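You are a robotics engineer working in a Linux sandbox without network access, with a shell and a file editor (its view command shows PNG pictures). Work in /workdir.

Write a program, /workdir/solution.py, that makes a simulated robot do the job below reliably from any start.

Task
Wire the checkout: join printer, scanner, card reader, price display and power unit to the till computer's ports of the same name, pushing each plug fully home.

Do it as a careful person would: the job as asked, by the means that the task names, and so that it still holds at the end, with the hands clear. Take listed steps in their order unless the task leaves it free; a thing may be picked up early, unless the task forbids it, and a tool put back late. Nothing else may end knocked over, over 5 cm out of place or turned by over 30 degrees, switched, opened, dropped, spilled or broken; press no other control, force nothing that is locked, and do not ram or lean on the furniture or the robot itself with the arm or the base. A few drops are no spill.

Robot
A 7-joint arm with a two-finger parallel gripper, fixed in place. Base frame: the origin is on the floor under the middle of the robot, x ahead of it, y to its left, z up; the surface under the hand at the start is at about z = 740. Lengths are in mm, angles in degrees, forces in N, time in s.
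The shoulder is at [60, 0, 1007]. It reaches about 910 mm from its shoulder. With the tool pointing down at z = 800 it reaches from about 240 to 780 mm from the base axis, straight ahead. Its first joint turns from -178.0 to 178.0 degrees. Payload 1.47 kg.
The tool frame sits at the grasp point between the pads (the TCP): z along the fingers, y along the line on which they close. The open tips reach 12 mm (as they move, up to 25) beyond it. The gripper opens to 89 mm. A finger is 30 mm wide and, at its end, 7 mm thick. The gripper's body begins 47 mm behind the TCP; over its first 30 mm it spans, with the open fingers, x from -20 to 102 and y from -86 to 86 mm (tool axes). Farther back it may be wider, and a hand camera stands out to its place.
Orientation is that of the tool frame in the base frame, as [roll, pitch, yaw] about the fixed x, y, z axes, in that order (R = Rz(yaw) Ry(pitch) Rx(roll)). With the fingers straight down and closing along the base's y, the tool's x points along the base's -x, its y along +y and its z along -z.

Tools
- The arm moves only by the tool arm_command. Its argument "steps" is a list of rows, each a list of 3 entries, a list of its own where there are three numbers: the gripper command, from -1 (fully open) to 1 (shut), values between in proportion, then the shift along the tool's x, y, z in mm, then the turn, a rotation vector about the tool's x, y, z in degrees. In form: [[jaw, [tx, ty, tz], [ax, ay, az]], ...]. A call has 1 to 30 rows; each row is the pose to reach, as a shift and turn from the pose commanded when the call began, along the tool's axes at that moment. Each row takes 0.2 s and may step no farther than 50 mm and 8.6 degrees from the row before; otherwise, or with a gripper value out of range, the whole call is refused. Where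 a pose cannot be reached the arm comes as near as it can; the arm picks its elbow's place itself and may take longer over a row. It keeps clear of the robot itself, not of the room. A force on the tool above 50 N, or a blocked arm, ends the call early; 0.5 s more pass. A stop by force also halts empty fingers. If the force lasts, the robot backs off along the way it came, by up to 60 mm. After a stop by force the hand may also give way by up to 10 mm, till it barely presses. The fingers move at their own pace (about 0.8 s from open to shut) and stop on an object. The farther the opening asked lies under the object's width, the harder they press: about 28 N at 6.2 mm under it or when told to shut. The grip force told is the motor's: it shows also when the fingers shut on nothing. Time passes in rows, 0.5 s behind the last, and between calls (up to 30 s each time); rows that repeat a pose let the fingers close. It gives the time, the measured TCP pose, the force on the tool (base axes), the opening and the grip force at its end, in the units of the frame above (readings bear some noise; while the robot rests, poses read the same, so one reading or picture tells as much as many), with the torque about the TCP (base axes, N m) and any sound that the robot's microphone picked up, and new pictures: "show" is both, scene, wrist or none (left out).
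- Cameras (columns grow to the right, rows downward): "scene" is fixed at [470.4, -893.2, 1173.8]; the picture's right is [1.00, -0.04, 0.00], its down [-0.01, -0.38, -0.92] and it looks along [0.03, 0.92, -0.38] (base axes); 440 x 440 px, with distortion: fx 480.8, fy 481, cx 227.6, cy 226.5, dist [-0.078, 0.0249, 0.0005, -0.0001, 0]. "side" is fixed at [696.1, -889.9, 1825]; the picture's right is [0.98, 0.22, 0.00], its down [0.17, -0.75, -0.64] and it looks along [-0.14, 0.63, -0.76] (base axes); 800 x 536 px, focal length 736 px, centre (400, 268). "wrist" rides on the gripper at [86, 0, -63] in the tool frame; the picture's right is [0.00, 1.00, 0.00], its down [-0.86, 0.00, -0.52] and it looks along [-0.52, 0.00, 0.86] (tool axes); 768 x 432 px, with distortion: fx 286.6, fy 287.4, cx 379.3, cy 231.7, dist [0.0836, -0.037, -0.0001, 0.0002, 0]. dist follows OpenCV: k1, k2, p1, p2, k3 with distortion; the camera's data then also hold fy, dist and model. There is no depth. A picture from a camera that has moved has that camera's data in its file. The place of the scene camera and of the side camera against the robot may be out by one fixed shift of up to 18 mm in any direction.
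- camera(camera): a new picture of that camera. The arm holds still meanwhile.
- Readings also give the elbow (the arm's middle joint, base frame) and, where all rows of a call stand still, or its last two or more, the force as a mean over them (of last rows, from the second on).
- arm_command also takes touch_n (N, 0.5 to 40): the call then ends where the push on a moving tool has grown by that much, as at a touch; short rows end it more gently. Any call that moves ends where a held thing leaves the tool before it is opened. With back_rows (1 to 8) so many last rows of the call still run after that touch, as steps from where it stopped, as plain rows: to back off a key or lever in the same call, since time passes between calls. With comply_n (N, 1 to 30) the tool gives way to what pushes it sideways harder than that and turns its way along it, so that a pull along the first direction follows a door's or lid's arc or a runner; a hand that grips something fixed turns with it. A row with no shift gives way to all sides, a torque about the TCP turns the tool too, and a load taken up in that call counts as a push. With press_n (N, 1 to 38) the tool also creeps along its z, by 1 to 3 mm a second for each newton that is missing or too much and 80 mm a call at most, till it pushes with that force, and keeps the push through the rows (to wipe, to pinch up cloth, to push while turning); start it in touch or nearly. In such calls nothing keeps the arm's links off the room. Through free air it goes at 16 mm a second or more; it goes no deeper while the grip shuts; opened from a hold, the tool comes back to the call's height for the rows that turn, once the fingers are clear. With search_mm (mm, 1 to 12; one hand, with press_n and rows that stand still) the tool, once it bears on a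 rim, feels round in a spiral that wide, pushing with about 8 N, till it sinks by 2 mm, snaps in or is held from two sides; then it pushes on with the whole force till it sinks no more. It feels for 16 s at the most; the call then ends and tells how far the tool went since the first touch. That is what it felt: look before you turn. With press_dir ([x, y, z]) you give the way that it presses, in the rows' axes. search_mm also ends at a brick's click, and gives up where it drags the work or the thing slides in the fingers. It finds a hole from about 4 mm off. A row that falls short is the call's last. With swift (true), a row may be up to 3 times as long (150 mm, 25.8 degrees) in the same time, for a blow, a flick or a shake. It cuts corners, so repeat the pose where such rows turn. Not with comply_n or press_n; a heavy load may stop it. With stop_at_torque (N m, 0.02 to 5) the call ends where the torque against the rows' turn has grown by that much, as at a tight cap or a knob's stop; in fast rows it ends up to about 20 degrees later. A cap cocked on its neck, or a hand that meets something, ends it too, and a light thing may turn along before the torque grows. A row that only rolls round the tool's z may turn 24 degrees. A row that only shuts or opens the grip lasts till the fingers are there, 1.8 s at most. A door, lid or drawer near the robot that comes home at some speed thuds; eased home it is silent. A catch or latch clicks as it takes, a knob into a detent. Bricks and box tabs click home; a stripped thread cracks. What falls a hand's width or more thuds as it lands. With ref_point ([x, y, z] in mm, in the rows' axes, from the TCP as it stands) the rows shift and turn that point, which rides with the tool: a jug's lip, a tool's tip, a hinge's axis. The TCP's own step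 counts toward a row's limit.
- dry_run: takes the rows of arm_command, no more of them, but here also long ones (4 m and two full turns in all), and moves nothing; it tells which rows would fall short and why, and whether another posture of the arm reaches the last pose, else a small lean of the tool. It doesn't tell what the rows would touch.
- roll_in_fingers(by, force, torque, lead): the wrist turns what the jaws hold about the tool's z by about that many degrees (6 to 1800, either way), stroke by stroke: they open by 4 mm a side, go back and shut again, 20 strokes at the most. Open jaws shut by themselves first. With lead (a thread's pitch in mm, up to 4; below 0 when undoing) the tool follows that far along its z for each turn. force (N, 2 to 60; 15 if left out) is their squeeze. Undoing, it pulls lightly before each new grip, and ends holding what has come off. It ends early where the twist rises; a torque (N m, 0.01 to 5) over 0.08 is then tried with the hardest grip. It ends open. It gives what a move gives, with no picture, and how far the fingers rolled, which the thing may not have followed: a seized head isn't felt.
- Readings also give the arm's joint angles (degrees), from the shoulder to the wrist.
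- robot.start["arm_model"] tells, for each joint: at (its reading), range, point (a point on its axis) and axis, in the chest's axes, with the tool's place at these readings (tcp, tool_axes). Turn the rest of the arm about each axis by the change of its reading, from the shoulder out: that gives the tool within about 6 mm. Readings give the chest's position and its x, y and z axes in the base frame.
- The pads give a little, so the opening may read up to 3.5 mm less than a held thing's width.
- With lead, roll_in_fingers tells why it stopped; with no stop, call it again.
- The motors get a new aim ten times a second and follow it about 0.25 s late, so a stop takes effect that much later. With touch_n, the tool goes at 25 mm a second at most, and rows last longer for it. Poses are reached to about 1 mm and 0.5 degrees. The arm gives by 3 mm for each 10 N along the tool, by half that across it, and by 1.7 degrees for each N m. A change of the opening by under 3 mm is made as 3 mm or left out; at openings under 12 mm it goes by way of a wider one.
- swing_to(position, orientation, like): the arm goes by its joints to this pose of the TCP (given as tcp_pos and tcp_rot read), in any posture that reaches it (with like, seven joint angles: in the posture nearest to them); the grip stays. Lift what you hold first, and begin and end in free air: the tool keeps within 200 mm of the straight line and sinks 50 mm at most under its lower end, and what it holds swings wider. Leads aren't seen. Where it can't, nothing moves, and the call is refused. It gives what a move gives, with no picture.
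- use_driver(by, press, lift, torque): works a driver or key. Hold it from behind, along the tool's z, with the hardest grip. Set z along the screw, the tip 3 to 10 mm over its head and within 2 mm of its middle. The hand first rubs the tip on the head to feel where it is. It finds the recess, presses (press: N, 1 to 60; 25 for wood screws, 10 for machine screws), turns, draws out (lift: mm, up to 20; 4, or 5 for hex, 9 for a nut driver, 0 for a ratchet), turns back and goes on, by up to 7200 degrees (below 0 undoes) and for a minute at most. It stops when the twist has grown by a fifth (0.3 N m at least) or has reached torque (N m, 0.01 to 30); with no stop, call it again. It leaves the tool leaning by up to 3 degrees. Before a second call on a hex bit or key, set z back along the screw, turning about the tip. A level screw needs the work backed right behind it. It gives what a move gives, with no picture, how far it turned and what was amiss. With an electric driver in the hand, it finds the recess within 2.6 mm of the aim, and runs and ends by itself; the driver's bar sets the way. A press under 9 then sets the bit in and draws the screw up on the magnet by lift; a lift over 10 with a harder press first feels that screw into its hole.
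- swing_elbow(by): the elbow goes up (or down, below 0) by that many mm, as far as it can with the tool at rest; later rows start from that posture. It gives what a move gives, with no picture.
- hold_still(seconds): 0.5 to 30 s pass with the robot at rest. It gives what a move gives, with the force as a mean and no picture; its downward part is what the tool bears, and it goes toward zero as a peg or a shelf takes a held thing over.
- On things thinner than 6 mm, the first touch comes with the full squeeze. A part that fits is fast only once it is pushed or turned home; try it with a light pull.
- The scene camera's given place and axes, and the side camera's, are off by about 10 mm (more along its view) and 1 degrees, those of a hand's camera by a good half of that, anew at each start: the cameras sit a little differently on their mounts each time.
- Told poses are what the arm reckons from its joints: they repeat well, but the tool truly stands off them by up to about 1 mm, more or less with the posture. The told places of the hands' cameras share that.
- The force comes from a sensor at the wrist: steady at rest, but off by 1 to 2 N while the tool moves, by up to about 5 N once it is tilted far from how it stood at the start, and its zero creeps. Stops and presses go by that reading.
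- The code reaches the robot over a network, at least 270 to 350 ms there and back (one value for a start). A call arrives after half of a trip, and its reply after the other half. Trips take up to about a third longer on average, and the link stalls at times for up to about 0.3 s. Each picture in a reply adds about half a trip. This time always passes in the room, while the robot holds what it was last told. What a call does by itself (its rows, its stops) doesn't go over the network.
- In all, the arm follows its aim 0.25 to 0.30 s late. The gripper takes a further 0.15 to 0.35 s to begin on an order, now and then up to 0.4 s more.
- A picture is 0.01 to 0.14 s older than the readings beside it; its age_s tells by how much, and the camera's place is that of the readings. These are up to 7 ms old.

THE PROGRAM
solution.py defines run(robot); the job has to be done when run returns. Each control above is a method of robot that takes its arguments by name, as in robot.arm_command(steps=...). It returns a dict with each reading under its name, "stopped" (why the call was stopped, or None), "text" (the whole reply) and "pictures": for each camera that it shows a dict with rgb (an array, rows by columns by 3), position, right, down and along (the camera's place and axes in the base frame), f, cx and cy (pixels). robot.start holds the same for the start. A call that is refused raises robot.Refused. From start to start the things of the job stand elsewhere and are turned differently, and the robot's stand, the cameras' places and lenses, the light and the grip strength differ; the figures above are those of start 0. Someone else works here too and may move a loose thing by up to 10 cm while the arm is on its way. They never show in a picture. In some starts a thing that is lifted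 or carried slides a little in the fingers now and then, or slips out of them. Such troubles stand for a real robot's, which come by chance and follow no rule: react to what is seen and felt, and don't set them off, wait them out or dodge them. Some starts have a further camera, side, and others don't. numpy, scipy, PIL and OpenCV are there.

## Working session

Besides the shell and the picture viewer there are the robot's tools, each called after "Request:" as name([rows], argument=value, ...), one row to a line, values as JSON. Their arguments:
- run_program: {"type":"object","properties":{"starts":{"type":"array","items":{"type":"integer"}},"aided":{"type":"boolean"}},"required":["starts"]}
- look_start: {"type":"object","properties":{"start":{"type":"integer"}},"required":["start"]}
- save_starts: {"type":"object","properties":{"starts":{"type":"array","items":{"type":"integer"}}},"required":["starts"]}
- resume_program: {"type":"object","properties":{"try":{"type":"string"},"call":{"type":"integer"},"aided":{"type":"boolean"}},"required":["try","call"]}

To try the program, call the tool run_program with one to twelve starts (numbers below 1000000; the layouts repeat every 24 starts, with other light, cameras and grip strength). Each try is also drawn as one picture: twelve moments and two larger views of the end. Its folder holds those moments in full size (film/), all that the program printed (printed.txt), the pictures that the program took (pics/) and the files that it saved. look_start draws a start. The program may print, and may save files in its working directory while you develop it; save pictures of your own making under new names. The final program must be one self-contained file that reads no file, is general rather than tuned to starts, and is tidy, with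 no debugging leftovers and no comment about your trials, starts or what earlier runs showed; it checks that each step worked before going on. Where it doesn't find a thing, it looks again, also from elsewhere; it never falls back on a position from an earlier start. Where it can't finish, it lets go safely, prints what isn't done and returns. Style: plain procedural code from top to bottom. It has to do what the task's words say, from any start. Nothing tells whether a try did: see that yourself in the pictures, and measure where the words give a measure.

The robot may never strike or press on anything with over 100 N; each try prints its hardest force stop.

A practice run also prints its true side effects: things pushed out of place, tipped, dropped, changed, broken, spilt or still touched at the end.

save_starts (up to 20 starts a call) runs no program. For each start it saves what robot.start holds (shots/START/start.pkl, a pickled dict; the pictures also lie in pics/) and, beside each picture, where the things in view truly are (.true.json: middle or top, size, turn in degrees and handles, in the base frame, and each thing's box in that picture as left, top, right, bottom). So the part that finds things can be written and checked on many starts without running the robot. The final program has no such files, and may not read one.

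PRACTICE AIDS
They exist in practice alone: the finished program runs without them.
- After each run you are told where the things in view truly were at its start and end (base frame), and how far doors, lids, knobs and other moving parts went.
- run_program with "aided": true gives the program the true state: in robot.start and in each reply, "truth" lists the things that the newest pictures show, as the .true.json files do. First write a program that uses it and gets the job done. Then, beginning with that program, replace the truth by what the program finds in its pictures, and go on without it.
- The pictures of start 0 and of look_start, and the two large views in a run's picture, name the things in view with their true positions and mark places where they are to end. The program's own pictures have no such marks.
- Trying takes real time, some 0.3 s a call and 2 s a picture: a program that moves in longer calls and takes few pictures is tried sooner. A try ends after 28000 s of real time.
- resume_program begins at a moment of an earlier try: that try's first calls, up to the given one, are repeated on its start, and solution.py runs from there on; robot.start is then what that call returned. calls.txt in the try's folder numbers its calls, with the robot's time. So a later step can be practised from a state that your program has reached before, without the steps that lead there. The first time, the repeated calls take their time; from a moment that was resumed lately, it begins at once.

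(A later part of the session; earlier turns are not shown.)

```bash
cd /workdir && cat src/d_motion.py src/e_survey.py src/f_table.py
```

```text
OPEN_MM = 89.0
READY_MM = 32.0
FINGER_TIP = 24.8
FINGER_HALF = 15.0
SAFE_Z = 850.0
ELBOW_ASIDE = np.array([60.0, 72.0, -77.0, 97.0, 82.0, 63.0, 140.0])


def arm_pose(start, angles):
    """Tool place, tool axes and Jacobian at these joint angles."""
    model, chest = start["arm_model"], np.array(start["chest position"])
    rotation, shift, axes, points = np.eye(3), chest, [], []
    for axis, point, change in zip(np.array(model["axis"]), np.array(model["point"]), angles - model["at"]):
        axes.append(rotation @ axis)
        points.append(rotation @ point + shift)
        joint = cv2.Rodrigues(axis * np.radians(change))[0]
        shift = shift + rotation @ (point - joint @ point)
        rotation = rotation @ joint
    place = rotation @ model["tcp"] + shift
    jacobian = np.vstack([np.cross(axes, place - np.array(points)).T, 300 * np.transpose(axes)])
    return place, rotation @ np.transpose(model["tool_axes"]), jacobian


def joint_angles(start, pose, side):
    """Joint angles for a tool pose with the elbow to the left (side 1) or right (-1), or None."""
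    angles = ELBOW_ASIDE * [side, 1, side, 1, side, 1, side]
    angles[0] += yaw_of(pose[0])
    low, high = (np.array(start["arm_model"]["range"]) + [7, -7]).T
    low[3], low[5], high[1], high[3] = 42, 15, 100, 170
    for _ in range(80):
        place, axes, jacobian = arm_pose(start, angles)
        error = np.r_[pose[0] - place, 300 * Rotation.from_matrix(pose[1] @ axes.T).as_rotvec()]
        if np.linalg.norm(error) < 0.5:
            return angles
        error *= min(1, 40 / np.linalg.norm(error))
        for _ in range(2):
            change = np.degrees(jacobian.T @ np.linalg.solve(jacobian @ jacobian.T + 100 * np.eye(6), error))
            jacobian = jacobian * ~((angles + change < low) | (angles + change > high))
        angles = np.clip(angles + change, low, high)
    return None


def heading(axes, side):
    """The hand's yaw, counted round the way that the wrist can turn with the elbow on this side."""
    return nearest_turn(yaw_of(-axes[:, 0]), 90 * side)


def side_for(work, poses, yaws=()):
    """The elbow side from which all these poses are reached with least strain on the wrist, or None."""
    def strain(side):
        turns = [side * (heading(axes, side) - yaw_of(place)) for place, axes in poses]
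        return max(0, -min(turns), max(turns) - 200) - 8 * (side == work["side"])

    for side in sorted((1, -1), key=strain):
        if (all(-65 < side * yaw < 245 for yaw in yaws)
                and all(joint_angles(work["robot"].start, pose, side) is not None for pose in poses)):
            return side
    return None


def hand_ahead(axes, opening):
    """How far the hand stands out from the TCP along the base's x."""
    half = opening / 2
    corners = [(x, side * y, z) for side in (-1, 1) for x, y, z in (
        (-15, half + 9, 25), (15, half + 9, 25), (-15, half + 14, 8), (-15, half + 22, -15), (-16, half + 38, -42),
        (16, half + 38, -42), (-22, 62, -77), (22, 62, -77), (-42, 30, -120), (105, 22, -60))]
    return (np.array(corners) @ axes[0]).max()


def note_reply(work, reply):
    work["reply"] = reply
    work["heard"] += str(reply.get("heard") or "")
    return reply


def move(work, poses, opening=None, pace=45.0, pause=0, **options):
    """Goes through the poses in straight lines, at most pace mm a row; gives the last reply."""
    if opening is not None:
        work["opening"] = opening
    jaw = 1 - 2 * work["opening"] / OPEN_MM
    path = [work["aim"]]
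    for place, axes in poses:
        from_place, from_axes = path[-1]
        twist = Rotation.from_matrix(from_axes.T @ axes).as_rotvec()
        count = int(max(1, np.ceil(np.linalg.norm(place - from_place) / pace - 1e-6),
                        np.ceil(np.degrees(np.linalg.norm(twist)) / 6)))
        path += [(from_place + (place - from_place) * part, from_axes @ cv2.Rodrigues(twist * part)[0])
                 for part in np.arange(1, count + 1) / count]
    path = path[1:] + path[-1:] * pause
    show = options.pop("show", None)
    while path:
        rows, path = path[:30], path[30:]
        place, axes = work["aim"]
        steps = [[jaw, (axes.T @ (p - place)).tolist(), Rotation.from_matrix(axes.T @ a).as_rotvec(degrees=True).tolist()]
                 for p, a in rows]
        shown = {"show": show} if show and not path else {}
        reply = note_reply(work, work["robot"].arm_command(steps=steps, **options, **shown))
        work["aim"] = rows[-1]
        if reply["stopped"] or "press_n" in options or not is_at(work, work["aim"], 20.0, 6.0):
            work["aim"] = tool_pose(reply)
            break
        if not path and np.linalg.norm(reply["contact_force"]) < 2 and not is_at(work, work["aim"], 2.0, 1.0):
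            work["aim"] = tool_pose(reply)
    return reply


def settle(work, pose):
    """Takes out what the arm missed of a pose in free air."""
    for _ in range(2):
        if not is_at(work, pose, 0.7, 0.6):
            work["aim"] = tool_pose(work["reply"])
            move(work, [pose], pace=10)


def shifted(pose, x=0.0, y=0.0, z=0.0):
    return pose[0] + [x, y, z], pose[1]


def is_at(work, pose, millimetres=6.0, degrees=3.0):
    place, axes = tool_pose(work["reply"])
    return (np.linalg.norm(place - pose[0]) < millimetres
            and Rotation.from_matrix(axes.T @ pose[1]).magnitude() < np.radians(degrees))


def raised(pose, height):
    return shifted(pose, z=max(0.0, height - pose[0][2]))


def swing(work, pose, side):
    """Goes by the joints to a pose high above the table, with the elbow on this side; tells whether it got there."""
    place, axes = work["aim"]
    if place[2] < 940 or place[0] > 520:
        clear = np.array([np.clip(place[0], 380, 500), place[1], max(place[2], 960)])
        move(work, [raised(work["aim"], SAFE_Z), (clear, axes)], READY_MM)
    angles = joint_angles(work["robot"].start, pose, side)
    if angles is None or work["aim"][0][2] < SAFE_Z + 30:
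        return False
    orientation = Rotation.from_matrix(pose[1]).as_euler("xyz", degrees=True)
    try:
        reply = work["robot"].swing_to(position=pose[0].tolist(), orientation=orientation.tolist(), like=angles.tolist())
    except work["robot"].Refused:
        say('  swing refused')
        return False
    note_reply(work, reply)
    work["aim"], work["side"] = pose if is_at(work, pose, 2.0, 1.0) else tool_pose(reply), side
    return is_at(work, pose)


def change_side(work, side, toward):
    y = np.clip(toward, -250, 250)
    return swing(work, (np.array([450, y, 980.0]), hand_axes(np.degrees(np.arctan2(y, 450)) + 20 * side, 5)), side)


def travel(work, pose, side=None, **options):
    """Takes the empty hand to a pose by way of free air; tells whether it got there."""
    side = side or side_for(work, [pose])
    for again in (False, True):
        if side is None or (again or side != work["side"]) and not change_side(work, side, pose[0][1]):
            return False
        height = min(SAFE_Z, max(work["aim"][0][2], pose[0][2]) + 0.2 * np.linalg.norm((work["aim"][0] - pose[0])[:2]))
        corners = [raised(work["aim"], height), raised(pose, height), pose]
        yaws = [heading(axes, side) for _, axes in corners[:2]]
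        if np.ptp(yaws) > 120:
            corners.insert(1, ((corners[0][0] + corners[1][0]) / 2, hand_axes(np.mean(yaws), 5)))
        move(work, [corner for corner, before in zip(corners, [work["aim"]] + corners)
                    if corner is pose or np.linalg.norm(corner[0] - before[0]) > 1], READY_MM, **options)
        if is_at(work, pose):
            return True
    return False


def view_pose(work, target, yaw, lean, distance, clearance=25.0):
    """Tool pose from which the hand camera looks at target, with the hand clear of the devices."""
    axes = hand_axes(yaw, lean)
    sight = axes @ turn("y", -33) @ [0, 0, 1]
    place = target - distance * sight - axes @ work["camera_in_hand"]
    while place[0] + hand_ahead(axes, READY_MM) > work["face_x"] - clearance:
        place = place - 5 * axes @ turn("y", -45) @ [0, 0, 1] * [1, 1, 0] - [2, 0, 0]
    return place, axes


def look_from(work, pose, side=None):
    """The hand camera's picture from this pose, or None if the arm doesn't get there."""
    if travel(work, pose, side, show="wrist"):
        return work["reply"]["pictures"]["wrist"]
    return None


def behind_fingers(pixel):
    return pixel[1] > 255 and abs(pixel[0] - 380) < 95 + 0.5 * (pixel[1] - 255)


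def adjust(sightings, mount, places):
    """Fits the hand camera's seat and the ports' places to (picture, port number, pixel) sightings."""
    by_picture = {}
    for picture, number, pixel in sightings:
        by_picture.setdefault(id(picture), (picture, [], []))[1].append(number)
        by_picture[id(picture)][2].append(pixel)

    def cost(unknown):
        seat, ports = unknown[:6], unknown[6:].reshape(-1, 3)
        misses = [(project(picture, seat, ports[numbers]) - pixels).ravel() for picture, numbers, pixels in by_picture.values()]
        level = (ports - ports.mean(0))[:, [0, 2]].ravel()
        return np.concatenate(misses + [level, seat / 30, (ports - places).ravel() / 100])

    result = least_squares(cost, np.r_[mount, places.ravel()], loss="soft_l1", f_scale=0.5)
    return result.x[:6], result.x[6:].reshape(-1, 3), np.median(np.abs(result.fun[:2 * len(sightings)]))


def port_pictures(work, aside):
    """Pictures of the row of devices from many directions, with the ports that each shows."""
    seen = []
    for side in (work["side"], -work["side"]):
        wide = np.array([540, -side * (170 + aside), 900.0]), hand_axes(0, 20)
        picture = look_from(work, wide, side)
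        x, ports = find_port_row(picture, work["mount"]) if picture else (None, [])
        if len(ports) < 3:
            continue
        work["face_x"] = x
        seen.append((picture, x, ports))
        outer = -side * max(-side * y for _, y, _ in ports)
        inner = -side * (110 + aside)
        for y, yaw, lean, distance in ((outer + side * 70, -15, 25, 190), (outer, 15, 10, 220), (inner, -10, 0, 240),
                                       (inner, 50, 0, 240), (inner, 50, 28, 200), (inner, -10, 30, 190), (side * 30, 12, 20, 190)):
            pose = view_pose(work, np.array([x, y, PORT_Z + 25]), side * yaw, lean, distance, 40)
            picture = None if joint_angles(work["robot"].start, pose, side) is None else look_from(work, pose, side)
            if picture:
                seen.append((picture, *find_port_row(picture, work["mount"])))
    return seen


def find_ports(work):
    """Finds the two ports of each colour and how the hand camera sits; tells whether that worked."""
    seen = []
    for aside in (0, 90, -70):
        seen += port_pictures(work, aside)
        colours, places, sightings = [], [], []
        for colour in HOLE:
            spots = [(picture, np.array([x, y, PORT_Z])) for picture, x, ports in seen for _, y, name in ports
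                     if name == colour and abs(x - work["face_x"]) < 40]
            for _ in range(2):
                groups = [[spot for spot in spots if abs(spot[1][1] - other[1][1]) < 30] for other in spots]
                group = max(groups, key=len, default=[])
                if len(group) >= 2:
                    middle = np.median([place for _, place in group], 0)
                    sightings += [(picture, len(places), project(picture, work["mount"], place)) for picture, place in group]
                    colours.append(colour)
                    places.append(middle)
                    spots = [spot for spot in spots if abs(spot[1][1] - middle[1]) > 70]
        if len(places) < 2 * len(HOLE):
            continue
        mount, places, error = adjust(sightings, work["mount"], np.array(places))
        for reach in (4, 2.5):
            sightings = []
            for picture, _, _ in seen:
                eye = camera_pose(picture, mount)[0]
                for number, (colour, place) in enumerate(zip(colours, places)):
                    if np.linalg.norm(place - eye) < 380 and not behind_fingers(project(picture, mount, place)):
                        pixel = port_pixel(picture, mount, colour, place, reach)
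                        sightings += [] if pixel is None else [(picture, number, pixel)]
            mount, places, error = adjust(sightings, mount, places)
        if error < 0.6 and len({number for _, number, _ in sightings}) == len(places):
            work["mount"], work["face_x"] = mount, places[:, 0].min()
            work["ports"] = [{"colour": colours[i], "place": places[i], "done": False, "gap": None, "tries": 0}
                             for i in np.argsort(places[:, 1])]
            return True
    return False


def begin(robot):
    place, axes = tool_pose(robot.start)
    work = {"robot": robot, "reply": robot.start, "aim": (place, axes), "opening": READY_MM, "heard": "",
            "side": 1 if robot.start["joint angles"][6] > 0 else -1,
            "mount": np.zeros(6), "face_x": np.inf, "ports": [],
            "camera_in_hand": axes.T @ (robot.start["pictures"]["wrist"]["position"] - place)}
    change_side(work, work["side"], place[1])
    return work


CELL = 2.0


def seat_of(port, out=0.0):
    """Middle of a plug that is home in this port, or that much further out."""
    return port["place"] - [BODY[0] + out, 0, 0]


def ports_of(work, colour):
    return [port for port in work["ports"] if port["colour"] == colour]


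def open_ports(work, colour):
    return [port for port in ports_of(work, colour) if not port["done"]]


def share_in(work, picture, colour):
    return lead_share(picture, work["table_colour"], colour)


def table_rgb(work, picture, points):
    """The picture's colours at these places, just above the table."""
    image = cv2.GaussianBlur(picture["rgb"].astype(np.float32), (0, 0), 0.6)
    return sample(image, project(picture, work["mount"], np.insert(points, 2, TABLE_Z + 3, axis=-1)))


def covered_points(work, picture, low, high):
    """Points of the table between the corners low and high, by the lead that covers them; "other" is any bulky thing."""
    points = np.stack(np.meshgrid(np.arange(low[0], high[0], CELL), np.arange(low[1], high[1], CELL), indexing="ij"), -1)
    rgb = table_rgb(work, picture, points)
    colours, in_view = log_colour(rgb) - work["table_colour"], rgb.min(-1) > 0
    lighter = colours[..., 2] - cv2.blur(colours[..., 2], (21, 21))
    strange = (np.linalg.norm(colours[..., :2], axis=-1) > 0.3) & in_view
    covered = {"other": points[cv2.morphologyEx(strange.astype(np.uint8), cv2.MORPH_OPEN, np.ones((17, 17))) > 0]}
    for colour in HOLE:
        along, aside = toward(colours, (0, 0), TINT[colour])
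        tinted = (along > (0.55 if colour == "white" else 0.25)) & (aside < 0.38 * along) & in_view
        if colour in ("white", "blue"):
            tinted &= lighter > 0.1 if colour == "white" else (lighter < 0) | (along > 0.6)
        covered[colour] = points[tinted]
    return covered


def longest_run(points):
    """Those of the points that hang together like a lead: long, thin and broken by short gaps only."""
    if len(points) < 20:
        return points[:0]
    cells = tuple(np.round((points - points.min(0)) / CELL).astype(int).T + 10)
    image = np.zeros(np.max(cells, 1) + 11, np.float32)
    image[cells] = 1
    image[cv2.dilate(cv2.blur(image, (25, 25)), np.ones((45, 45))) > 0.6] = 0
    image[cv2.blur(image, (5, 5)) < 0.14] = 0
    _, labels, boxes, _ = cv2.connectedComponentsWithStats(cv2.dilate(image.astype(np.uint8), np.ones((13, 13))))
    lengths = np.hypot(boxes[:, 2], boxes[:, 3]) * (np.arange(len(boxes)) > 0)
    return points[(lengths[labels[cells]] > max(0.3 * lengths.max(), 30)) & (image[cells] > 0)]


def line_through(points):
    return points.mean(0), np.linalg.svd(points - points.mean(0), full_matrices=False)[2][0]


def crossings(first, second):
    """Where two cords cross, each as the place and the two directions."""
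    found = []
    close = first[cKDTree(second).query(first)[0] < 6] if len(second) else first[:0]
    while len(close):
        place, close = close[0], close[np.linalg.norm(close - close[0], axis=1) > 10]
        for radius in (18, 14, 14):
            parts = [cord[np.linalg.norm(cord - place, axis=1) < radius] for cord in (first, second)]
            if min(map(len, parts)) < 8:
                break
            (a, a_way), (b, b_way) = map(line_through, parts)
            if abs(a_way @ b_way) > 0.98:
                break
            place = a + a_way * np.linalg.solve(np.c_[a_way, b_way], b - a)[0]
        else:
            runs = [(part - place) @ way for part, way in zip(parts, (a_way, b_way))]
            if all(run.min() < -7 and run.max() > 7 for run in runs) and all(np.linalg.norm(place - old[0]) > 10 for old in found):
                found.append((place, a_way, b_way))
    return found


def first_on_top(work, picture, place, first_way, second_way):
    """Whether the colour at a crossing is that of the first cord."""
    steps = np.array([0, -13, -11, -9, 9, 11, 13])[:, None]
    rgb = table_rgb(work, picture, place + np.array([steps * first_way, steps * second_way]))
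    unlike = np.linalg.norm(np.median(rgb[:, 1:], 1) - rgb[0, 0], axis=1)
    return unlike[0] < unlike[1]


def loose_plugs(work, picture, colour, low, high):
    """Plugs of this colour that the picture shows on the table, as (quality, pose)."""
    seats = [project(picture, work["mount"], seat_of(port)) for port in ports_of(work, colour) if port["done"]]
    return [(quality, pose) for quality, pose in plugs_on_table(picture, work["mount"], share_in(work, picture, colour), low, high)
            if quality > 1.5 and all(np.linalg.norm(project(picture, work["mount"], pose[:3]) - seat) > 9 for seat in seats)]


def table_pictures(work, aside):
    """Pictures from above that cover the table between them, each with the corners of its part."""
    right, left = work["ports"][0]["place"][1] - 150, work["ports"][-1]["place"][1] + 200
    middle, front = (right + left) / 2 - 15, work["face_x"] - 12
    split = front - 330
    parts = [(middle - 210, -1, (split, right), (front, middle)), (middle, -15, (TABLE_EDGE_X, right), (split, left)),
             (middle + 210, -1, (split, middle), (front, left))]
    views = []
    for y, lean, low, high in parts[::1 if work["aim"][0][1] < middle else -1]:
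        axes = hand_axes(0, lean)
        eye = np.array([front - 318 + 0.4 * abs(aside), y + aside, TABLE_Z + 420 - 0.5 * abs(aside)])
        pose = eye - axes @ work["camera_in_hand"], axes
        if swing(work, pose, work["side"]) or swing(work, pose, -work["side"]) or travel(work, pose):
            views.append((work["robot"].camera(camera="wrist")["pictures"]["wrist"], np.array(low), np.array(high)))
    return views


def read_table(work, views):
    """For each lead, the points that it covers, its loose plugs and the leads that lie on it."""
    work.setdefault("table_colour", table_colour(views[0][0]))
    parts = [covered_points(work, *view) for view in views]
    leads = {}
    for colour in HOLE:
        found, plugs = [], []
        for picture, low, high in views if open_ports(work, colour) else []:
            found += loose_plugs(work, picture, colour, low - [30, 60], np.minimum(high + 60, [work["face_x"] - 12, np.inf]))
        cord = longest_run(np.vstack([part[colour] for part in parts]))
        for _, pose in sorted(found, key=lambda plug: -plug[0]):
            on_cord = np.sum(np.linalg.norm(cord - pose[:2], axis=1) < 60) > 10
            if on_cord and len(plugs) < len(open_ports(work, colour)) and all(np.linalg.norm(pose[:2] - other[:2]) > 18 for other in plugs):
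                plugs.append(pose)
        leads[colour] = {"cord": cord, "plugs": plugs, "under": []}
    things = np.vstack([part["other"] for part in parts])
    work["things"] = things[distance_to([lead["cord"] for lead in leads.values()], things) > 22]
    for first, second in combinations(HOLE, 2):
        for crossing in crossings(leads[first]["cord"], leads[second]["cord"]):
            picture = min(views, key=lambda view: np.linalg.norm(np.clip(crossing[0], view[1], view[2]) - crossing[0]))[0]
            top, bottom = (first, second) if first_on_top(work, picture, *crossing) else (second, first)
            leads[bottom]["under"].append(top)
    return leads


def distance_to(groups, points):
    """How far each point is from the nearest one in these groups of points."""
    return cKDTree(np.vstack([np.full(2, -1000.0)] + list(groups))).query(points)[0]


def plug_points(lead):
    return [plug[:2] + np.outer([-10, 5, BODY[0] + 9], direction(plug[3])) for plug in lead["plugs"]]


def clutter(work, leads, colour):
    """The groups of points that other leads and things cover."""
    others = [lead for name, lead in leads.items() if name != colour]
    return [work["things"]] + [lead["cord"] for lead in others] + [points for lead in others for points in plug_points(lead)]
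```

```bash
cd /workdir && cat src/g_hand.py src/h_cords.py
```

```text
NOSE = {"blue": 9.0, "green": 9.0, "yellow": 13.0, "white": 9.0, "red": 10.0}


def grip_pose(plug, lean, back=0.0, gap=1.5):
    """Tool pose that takes a plug by its sides, with the fingers behind its front and gap above its underside."""
    sine, cosine = np.sin(np.radians(lean)), np.cos(np.radians(lean))
    ahead = BODY[0] - 4 - back - FINGER_TIP * sine - FINGER_HALF * cosine
    place = plug[:3] + ahead * turn("z", plug[3])[:, 0]
    place[2] = max(TABLE_Z + gap, plug[2] - BODY[2] + 1) + FINGER_TIP * cosine + FINGER_HALF * abs(sine)
    return place, hand_axes(plug[3], lean)


def hold_of(tool, plug):
    """How a plug sits in the hand: its middle in the tool's axes, and the hand's lean against it."""
    nose = tool[1].T @ plug_axes(plug)[:, 0]
    return tool[1].T @ (plug[:3] - tool[0]), np.degrees(np.arctan2(nose[2], -nose[0]))


def tool_for(hold, middle, yaw=0.0):
    """Tool pose that brings the held plug level to this place."""
    axes = hand_axes(yaw, hold[1])
    return middle - axes @ hold[0], axes


def held_plug(work, hold):
    place, axes = tool_pose(work["reply"])
    yaw, drop, roll = Rotation.from_matrix(axes @ hand_axes(0, hold[1]).T).as_euler("ZYX", degrees=True)
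    return np.r_[place + axes @ hold[0], yaw, -drop, roll]


def is_holding(work):
    return 17 < work["reply"]["grip_width"] < 21


def room_ahead(work, pose):
    return work["face_x"] - pose[0][0] - hand_ahead(pose[1], READY_MM)


def measure_hold(work, colour, hold):
    """The hold as the newest picture shows it, allowing for a plug that has slid or tipped in the fingers."""
    picture = work["reply"]["pictures"]["wrist"]
    views = [(picture, share_in(work, picture, colour))]
    fits = []
    for tip, sink, forward in ((0, 0, 0), (0, 3, 0), (0, 0, 4), (0, 0, -4), (12, 3, 0), (24, 5, 0), (-12, 0, 0)):
        guess = held_plug(work, (hold[0] + [-forward, 0, sink], hold[1] - tip))
        plug, seen = fit_plug(views, work["mount"], guess, np.array([3, 3, 3, 0.2, 6, 0.2]), (6, 3, 1.5))
        fits.append((seen + (0.12 if not fits else 0), plug))
    say('  fits', np.array([fit[0] for fit in fits]) * 100)
    return hold_of(tool_pose(work["reply"]), max(fits, key=lambda fit: fit[0])[1])


def carry_path(work, hold, plug, middle, yaw):
    """Tool poses that bring a held plug in an arc over the other leads to middle, turning it to yaw."""
    way = middle - plug[:3]
    arc = np.clip(0.4 * np.linalg.norm(way[:2]) - 30, 0, 80)
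    path = []
    for part in np.linspace(0.04, 1, 9):
        place = plug[:3] + way * part
        place[2] = max(middle[2], LYING_Z + 45) + arc * np.sqrt(4 * part * (1 - part))
        pose = tool_for(hold, place, plug[3] + (yaw - plug[3]) * min(1, 1.25 * part))
        path.append(shifted(pose, x=min(0, room_ahead(work, pose) - 4)))
    return path


def plan_grip(work, plug, middle, yaw, port=None):
    """Lean, setback and elbow side with which a plug is taken and brought to middle, or None."""
    for lean in (15, 20, 25, 30, 8) + (() if port else (0, -12)):
        back = next((back for back in (0, 4, 8) if room_ahead(work, grip_pose(plug, lean, back)) > 2), None)
        if back is None:
            continue
        grip = grip_pose(plug, lean, back)
        hold = hold_of(grip, plug)
        poses = [tool_for(hold, seat_of(port, -6))] if port else []
        poses += [grip, shifted(grip, z=40)] + carry_path(work, hold, plug, middle, yaw)[::2]
        side = side_for(work, poses, (plug[3], yaw))
        if side:
            return lean, back, side
    return None


def let_go(work):
    """Opens the hand with no push left on it, draws it up and looks."""
    if np.linalg.norm(work["reply"]["contact_force"]) > 3:
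        move(work, [tool_pose(work["reply"])])
    move(work, [work["aim"]], READY_MM)
    move(work, [shifted(work["aim"], x=-3, z=20), shifted(work["aim"], x=-8, z=45)], pace=15, show="wrist")
    return work["reply"].get("pictures", {}).get("wrist")


def cords_beside(work, picture, colour, plug):
    """Whether another lead lies where the fingers come down beside this plug."""
    covered = covered_points(work, picture, plug[:2] - 40, plug[:2] + 40)
    points = np.vstack([covered[other] for other in HOLE if other != colour])
    along, aside = ((points - plug[:2]) @ plug_axes(plug)[:2, :2]).T
    return np.sum((-22 < along) & (along < 4) & (13 < np.abs(aside)) & (np.abs(aside) < 25)) > 5


def take_plug(work, colour, plug, lean, back, side):
    """Takes a plug after a last look at it; gives its pose and the hold, or None."""
    picture = look_from(work, shifted(grip_pose(plug, lean, back), z=40), side)
    if picture is None:
        return None
    gap = 1.5
    if plug[2] < PORT_Z - 10:
        share = share_in(work, picture, colour)
        plug, seen = fit_plug([(picture, share)], work["mount"], plug, np.array([6, 6, 1, 10, 3, 2]), (12, 6, 3, 1.5))
        say('  hover', plug, seen, plug_likeness(picture, work["mount"], share, plug))
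        if seen < 0.4 or plug_likeness(picture, work["mount"], share, plug) < 0.6:
            return None
        gap += 3 * cords_beside(work, picture, colour, plug)
    grip = grip_pose(plug, lean, back, gap)
    if room_ahead(work, grip) < 0:
        return None
    move(work, [shifted(grip, z=16)], pace=15)
    move(work, [grip], pace=5, touch_n=4)
    if work["aim"][0][2] < grip[0][2] + 4:
        move(work, [work["aim"]], 0.0)
    if not is_holding(work):
        say('  no hold', work["reply"]["grip_width"])
        let_go(work)
        return None
    middle, tilt = hold_of(tool_pose(work["reply"]), plug)
    return plug, (middle * [1, 0, 1], tilt)


def put_down(work, hold, middle, yaw):
    pose = tool_for(hold, middle, yaw)
    move(work, [raised(pose, work["aim"][0][2]), shifted(pose, z=15)], pace=20)
    move(work, [shifted(pose, z=0.5)], pace=4, touch_n=3)
    let_go(work)


def push_home(work, port, hold):
    """Brings the held plug into its port and pushes till it snaps in; tells whether it did."""
    nose = NOSE[port["colour"]]
    before, seated = (shifted(tool_for(hold, seat_of(port, out)), z=0.4) for out in (nose + 4, 1))
    move(work, [shifted(before, x=-8), before], pace=10)
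    settle(work, before)
    unloaded = np.array(work["reply"]["contact_force"])
    work["heard"] = work["heard"].replace("snap", "")
    move(work, [seated], pace=1.5, touch_n=12)
    say('  in', seat_of(port) - held_plug(work, hold)[:3], work["reply"]['contact_force'])
    if is_holding(work) and held_plug(work, hold)[0] < seat_of(port, nose - 2.5)[0]:
        move(work, [work["aim"]], pause=2, press_n=11, press_dir=work["aim"][1][0].tolist(), search_mm=5)
    limit = min(26 + 4 * port["tries"], 34)
    port["tries"] += 1
    for _ in range(18):
        force = work["reply"]["contact_force"] - unloaded
        if "snap" in work["heard"] or not is_holding(work) or -force[0] > limit or room_ahead(work, tool_pose(work["reply"])) < -3:
            break
        give = 0.2 * (force[1:] - np.clip(force[1:], -1, 1))
        ahead = np.clip((12 + force[0]) / 3, 1.4, 4) if np.linalg.norm(give) < 0.7 else 0.5
        move(work, [shifted(work["aim"], ahead, *give)], pace=1.5)
        say('  push', seat_of(port) - held_plug(work, hold)[:3], work["reply"]['contact_force'])
    return "snap" in work["heard"]


def gap_at(work, picture, port):
    """How far the picture shows a plug standing out from its seat in this port, or None with no plug there."""
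    share = share_in(work, picture, port["colour"])
    outs = np.arange(-2.0, 16.0)
    rear = np.array([[[x - out - BODY[0], y, -BODY[2]] for out in outs for y in (-7.5, -6.5, 6.5, 7.5)] for x in (1, -4)])
    inside, outside = sample(share, project(picture, work["mount"], seat_of(port) + rear)).reshape(2, -1, 4).mean(2)
    guess = np.r_[seat_of(port, outs[np.argmax(cv2.blur(inside - outside, (1, 3)))]), 0, 0, 0]
    plug, seen = fit_plug([(picture, share)], work["mount"], guess, np.array([3, 1, 0.3, 1, 0.5, 1]), (3, 2, 1.5))
    likeness = plug_likeness(picture, work["mount"], share, plug)
    say('  gap', port['colour'], seat_of(port)[0] - plug[0], seen, likeness, seat_of(port)[0] - guess[0], (inside - outside).max())
    return seat_of(port)[0] - plug[0] if (inside - outside).max() > 0.4 and likeness > 0.6 else None


LEAD_REACH = 212.0
LIFT = 150.0
TRAIL = np.sqrt(LEAD_REACH ** 2 - LIFT ** 2)
LEAD_SHAPE = np.array([(x, side * y) for side in (-1, 1) for x, y in (
    (0, 12), (14, 36), (40, 46), (70, 46), (100, 46), (130, 46), (160, 46), (190, 46), (212, 46), (235, 46))])


def cord_grip(work, leads, colour, wanted):
    """Place and direction of the cord where it is most wanted and the fingers have room."""
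    cord = leads[colour]["cord"]
    bulky = [points for lead in leads.values() for points in plug_points(lead)]
    merit = wanted + 1.5 * np.minimum(distance_to(clutter(work, leads, colour), cord), 32)
    merit += 4 * np.minimum(distance_to(bulky, cord), 42) + 2 * np.minimum(distance_to(work["missed"], cord), 20)
    merit += 3 * np.minimum(np.linalg.norm(cord, axis=1), 320) + 3 * np.minimum(work["face_x"] - cord[:, 0], 110)
    place, way = line_through(cord[np.linalg.norm(cord - cord[np.argmax(merit)], axis=1) < 14])
    return np.r_[place, TABLE_Z + FINGER_TIP + 0.3], yaw_of(way)


def cord_poses(work, path):
    """Tool poses and elbow side for a path of (x, y, z, yaw) along which a pinched cord is drawn, or None."""
    for side in (work["side"], -work["side"]):
        yaws = path[:, 3] + (90 * side - (path[:, 3].min() + path[:, 3].max()) / 2 + 90) // 180 * 180
        poses = [(row[:3], hand_axes(yaw, 0)) for row, yaw in zip(path, yaws)]
        if (all(room_ahead(work, pose) > 10 for pose in poses) and all(-30 < side * yaw < 210 for yaw in yaws)
                and all(joint_angles(work["robot"].start, pose, side) is not None for pose in poses[::-3] + poses[:1])):
            return poses, side
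    return None


def drag_cord(work, colour, poses, side):
    """Pinches a cord at the first pose, draws it through the others and lays it down; tells whether it had it."""
    grip = poses[0]
    picture = look_from(work, shifted(grip, z=45), side)
    near = covered_points(work, picture, grip[0][:2] - 12, grip[0][:2] + 13)[colour] if picture else []
    if len(near) < 8:
        say('  cord gone')
        return False
    grip = shifted(grip, *(near.mean(0) - grip[0][:2]))
    move(work, [shifted(grip, z=14)], 20.0, pace=15)
    move(work, [grip], pace=5, touch_n=4)
    held = work["aim"][0][2] < grip[0][2] + 2.5 and 1.5 < move(work, [work["aim"]], 0.0)["grip_width"] < 6
    say('  cord', held, work["reply"]["grip_width"])
    if not held:
        work["missed"].append(grip[0][:2])
    elif move(work, [shifted(grip, z=10)] + poses[1:], pace=18)["stopped"] and work["reply"]["grip_width"] > 1.5:
        move(work, [shifted(work["aim"], z=grip[0][2] + 15 - work["aim"][0][2])], pace=10, touch_n=4)
    move(work, [work["aim"]], 20.0)
    move(work, [shifted(work["aim"], z=45)])
    return held


def trailing(hand, plugs):
    """Where a lead's plugs are drawn when its raised bend goes along each of these paths."""
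    tracks = [np.broadcast_to(plugs, hand[:, 0].shape)]
    for place in hand.transpose(1, 0, 2)[1:]:
        apart = tracks[-1] - place
        tracks.append(place + apart * np.minimum(1, TRAIL / np.linalg.norm(apart, axis=1, keepdims=True)))
    return np.stack(tracks, 1)


def lead_points(bends, yaws, shape):
    """Points of a shape that is given along and across a lead, for leads with these bends and headings."""
    return bends[..., None, :] + shape[:, :1] * direction(yaws)[..., None, :] + shape[:, 1:] * direction(yaws + 90)[..., None, :]


def nearness(groups, points, reach):
    """For each row of points: 1 where it touches one of the groups, down to 0 at reach from them."""
    return np.clip(1 - distance_to(groups, points).reshape(len(points), -1).min(1) / reach, 0, 1) ** 2


def move_lead(work, leads, colour, target):
    """Raises a loose lead by its bend, draws it clear of the others and of the target lead's way, and lays it down."""
    cord, plugs = leads[colour]["cord"], leads[colour]["plugs"]
    ends = np.array([plug[:2] for plug in plugs]) if len(plugs) == 2 else cord[[np.argmax(cord[:, 0])]]
    bend, cord_yaw = cord_grip(work, leads, colour, distance_to([ends], cord))
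    yaw = yaw_of(ends.mean(0) - bend[:2])
    start = bend[:2] + (LEAD_REACH - TRAIL) * direction(yaw)
    right, left = work["ports"][0]["place"][1] - 70, work["ports"][-1]["place"][1] + 190
    goals = np.array([(x, y) for x in np.arange(270, 560, 20.0) for y in np.arange(right, left, 20.0)])
    vias = np.vstack([(start + goals) / 2, goals + [70, 0], goals + [140, 0]])
    hand = np.concatenate([np.linspace(start, vias, 13), np.linspace(vias, np.tile(goals, (3, 1)), 7)[1:]]).transpose(1, 0, 2)
    tracks = trailing(hand, start + TRAIL * direction(yaw))
    yaws = np.unwrap(yaw_of(tracks - hand), period=360)
    bends = tracks[:, -1] - LEAD_REACH * direction(yaws[:, -1])
    lying = lead_points(bends, yaws[:, -1], LEAD_SHAPE)
    noses = lead_points(tracks, yaws, np.array([(0, -46), (0, 46), (22, -46), (22, 46)]))
    others = clutter(work, leads, colour)
    loose = [leads[other]["cord"] for other in HOLE if other != colour and open_ports(work, other)]
    bulky = [work["things"]] + [points for other in HOLE if other != colour for points in plug_points(leads[other])]
    cost = 8 * nearness(loose + bulky, lying, 50) + 3 * nearness(others, noses[:, -1], 45)
    slid = np.linalg.norm(np.diff(tracks, axis=1), axis=2)[..., None]
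    cost += (slid * (0.02 * (distance_to(bulky, noses[:, 1:]) < 24) + 0.004 * (distance_to(others, noses[:, 1:]) < 14))).sum((1, 2))
    for other in HOLE:
        if other != colour and open_ports(work, other):
            cost += (8 if other == target else 1.2) * nearness([final_loop(work, other)], lying, 42)
    if target != colour:
        cost += 4 * nearness([dragged_points(work, leads, target)], lying, 70)
    home = np.mean([seat_of(port, 100)[:2] for port in ports_of(work, colour)], 0)
    cost += 0.002 * np.linalg.norm(np.diff(hand, axis=1), axis=2).sum(1) + 0.001 * np.linalg.norm(tracks[:, -1] - home, axis=1)
    cost += 0.005 * np.abs(yaws[:, -1]) + 0.01 * np.maximum(np.abs(np.diff(yaws)).max(1) - 10, 0)
    radii = np.linalg.norm(noses[:, -1, :2], axis=2)
    for excess in (400 - radii.min(1), radii.max(1) - 740, TABLE_EDGE_X + 20 - lying[..., 0].min(1), right - lying[..., 1].min(1),
                   lying[..., 1].max(1) - left, TRAIL - 20 - np.linalg.norm(tracks - hand, axis=2).min(1),
                   noses[:, 5:, :, 0].max((1, 2)) - max(work["face_x"] - 60, noses[0, 0, :, 0].max())):
        cost += 0.05 * np.maximum(excess, 0)
    cost += 100 * (np.linalg.norm(bends, axis=1) < 290)
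    arc = np.radians([0, 8, 20, 32, 45]) * np.degrees(np.arcsin(LIFT / LEAD_REACH)) / 45
    arc = LEAD_REACH * np.c_[1 - np.cos(arc), np.sin(arc)]
    for best in np.argsort(cost)[:40]:
        turned = cord_yaw + yaws[best] - yaws[best, 0]
        path = [(*bend[:2] + ahead * direction(yaw), bend[2] + up, cord_yaw) for ahead, up in arc[:-1]]
        path += [(*place, bend[2] + LIFT, angle) for place, angle in zip(hand[best, ::2], turned[::2])]
        path += [(*bends[best] + ahead * direction(yaws[best, -1]), bend[2] + up + 3, turned[-1]) for ahead, up in arc[-2::-1]]
        plan = cord_poses(work, np.array(path))
        if plan:
            say('park', colour, target, bend[:2], bends[best], yaws[best, -1], plan[1], cost[best], cost.min())
            note_plan(lying[best], noses[best])
            return drag_cord(work, colour, *plan)
    say('park', colour, 'no way')
    return False


def tug_end(work, leads, colour, plug):
    """Draws a plug that can't be taken where it lies to a clearer place, by the cord behind it."""
    cord = leads[colour]["cord"]
    if len(cord) < 20:
        return
    plugged = [port["place"][:2] for port in ports_of(work, colour) if port["done"]]
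    if plug is None:
        bulk = np.array([len(near) for near in cKDTree(cord).query_ball_point(cord, 12)], float)
        plug = cord[np.argmax(bulk * (distance_to(plugged + [seen[:2] for seen in leads[colour]["plugs"]], cord) > 35))]
    grip, yaw = cord_grip(work, leads, colour, -np.abs(np.linalg.norm(cord - plug[:2], axis=1) - 75))
    shifts = np.vstack([length * direction(np.arange(0, 360, 20)) for length in (55, 85)])
    places, trail = grip[:2] + shifts, direction(yaw_of(grip[:2] - plug[:2]))
    others = clutter(work, leads, colour) + [seen[:2] for seen in leads[colour]["plugs"] if np.linalg.norm(seen[:2] - plug[:2]) > 1]
    cost = 0.2 * shifts[:, 0] - 0.3 * shifts @ trail - np.minimum(distance_to(others, plug[:2] + shifts), 45)
    cost += 5 * np.maximum(0, 350 - places[:, 0]) + 5 * np.maximum(0, work["ports"][0]["place"][1] - 40 - places[:, 1])
    for port in plugged:
        cost += 5 * np.maximum(0, np.linalg.norm(places - port, axis=1) - 270)
    for shift in shifts[np.argsort(cost)[:12]]:
        plan = cord_poses(work, np.array([(*grip + [*part * shift, up], yaw) for part, up in ((0, 0), (0.2, 60), (0.7, 55), (1, 3))]))
        if plan:
            say('tug', colour, plug[:2], grip, shift)
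            drag_cord(work, colour, *plan)
            return
```

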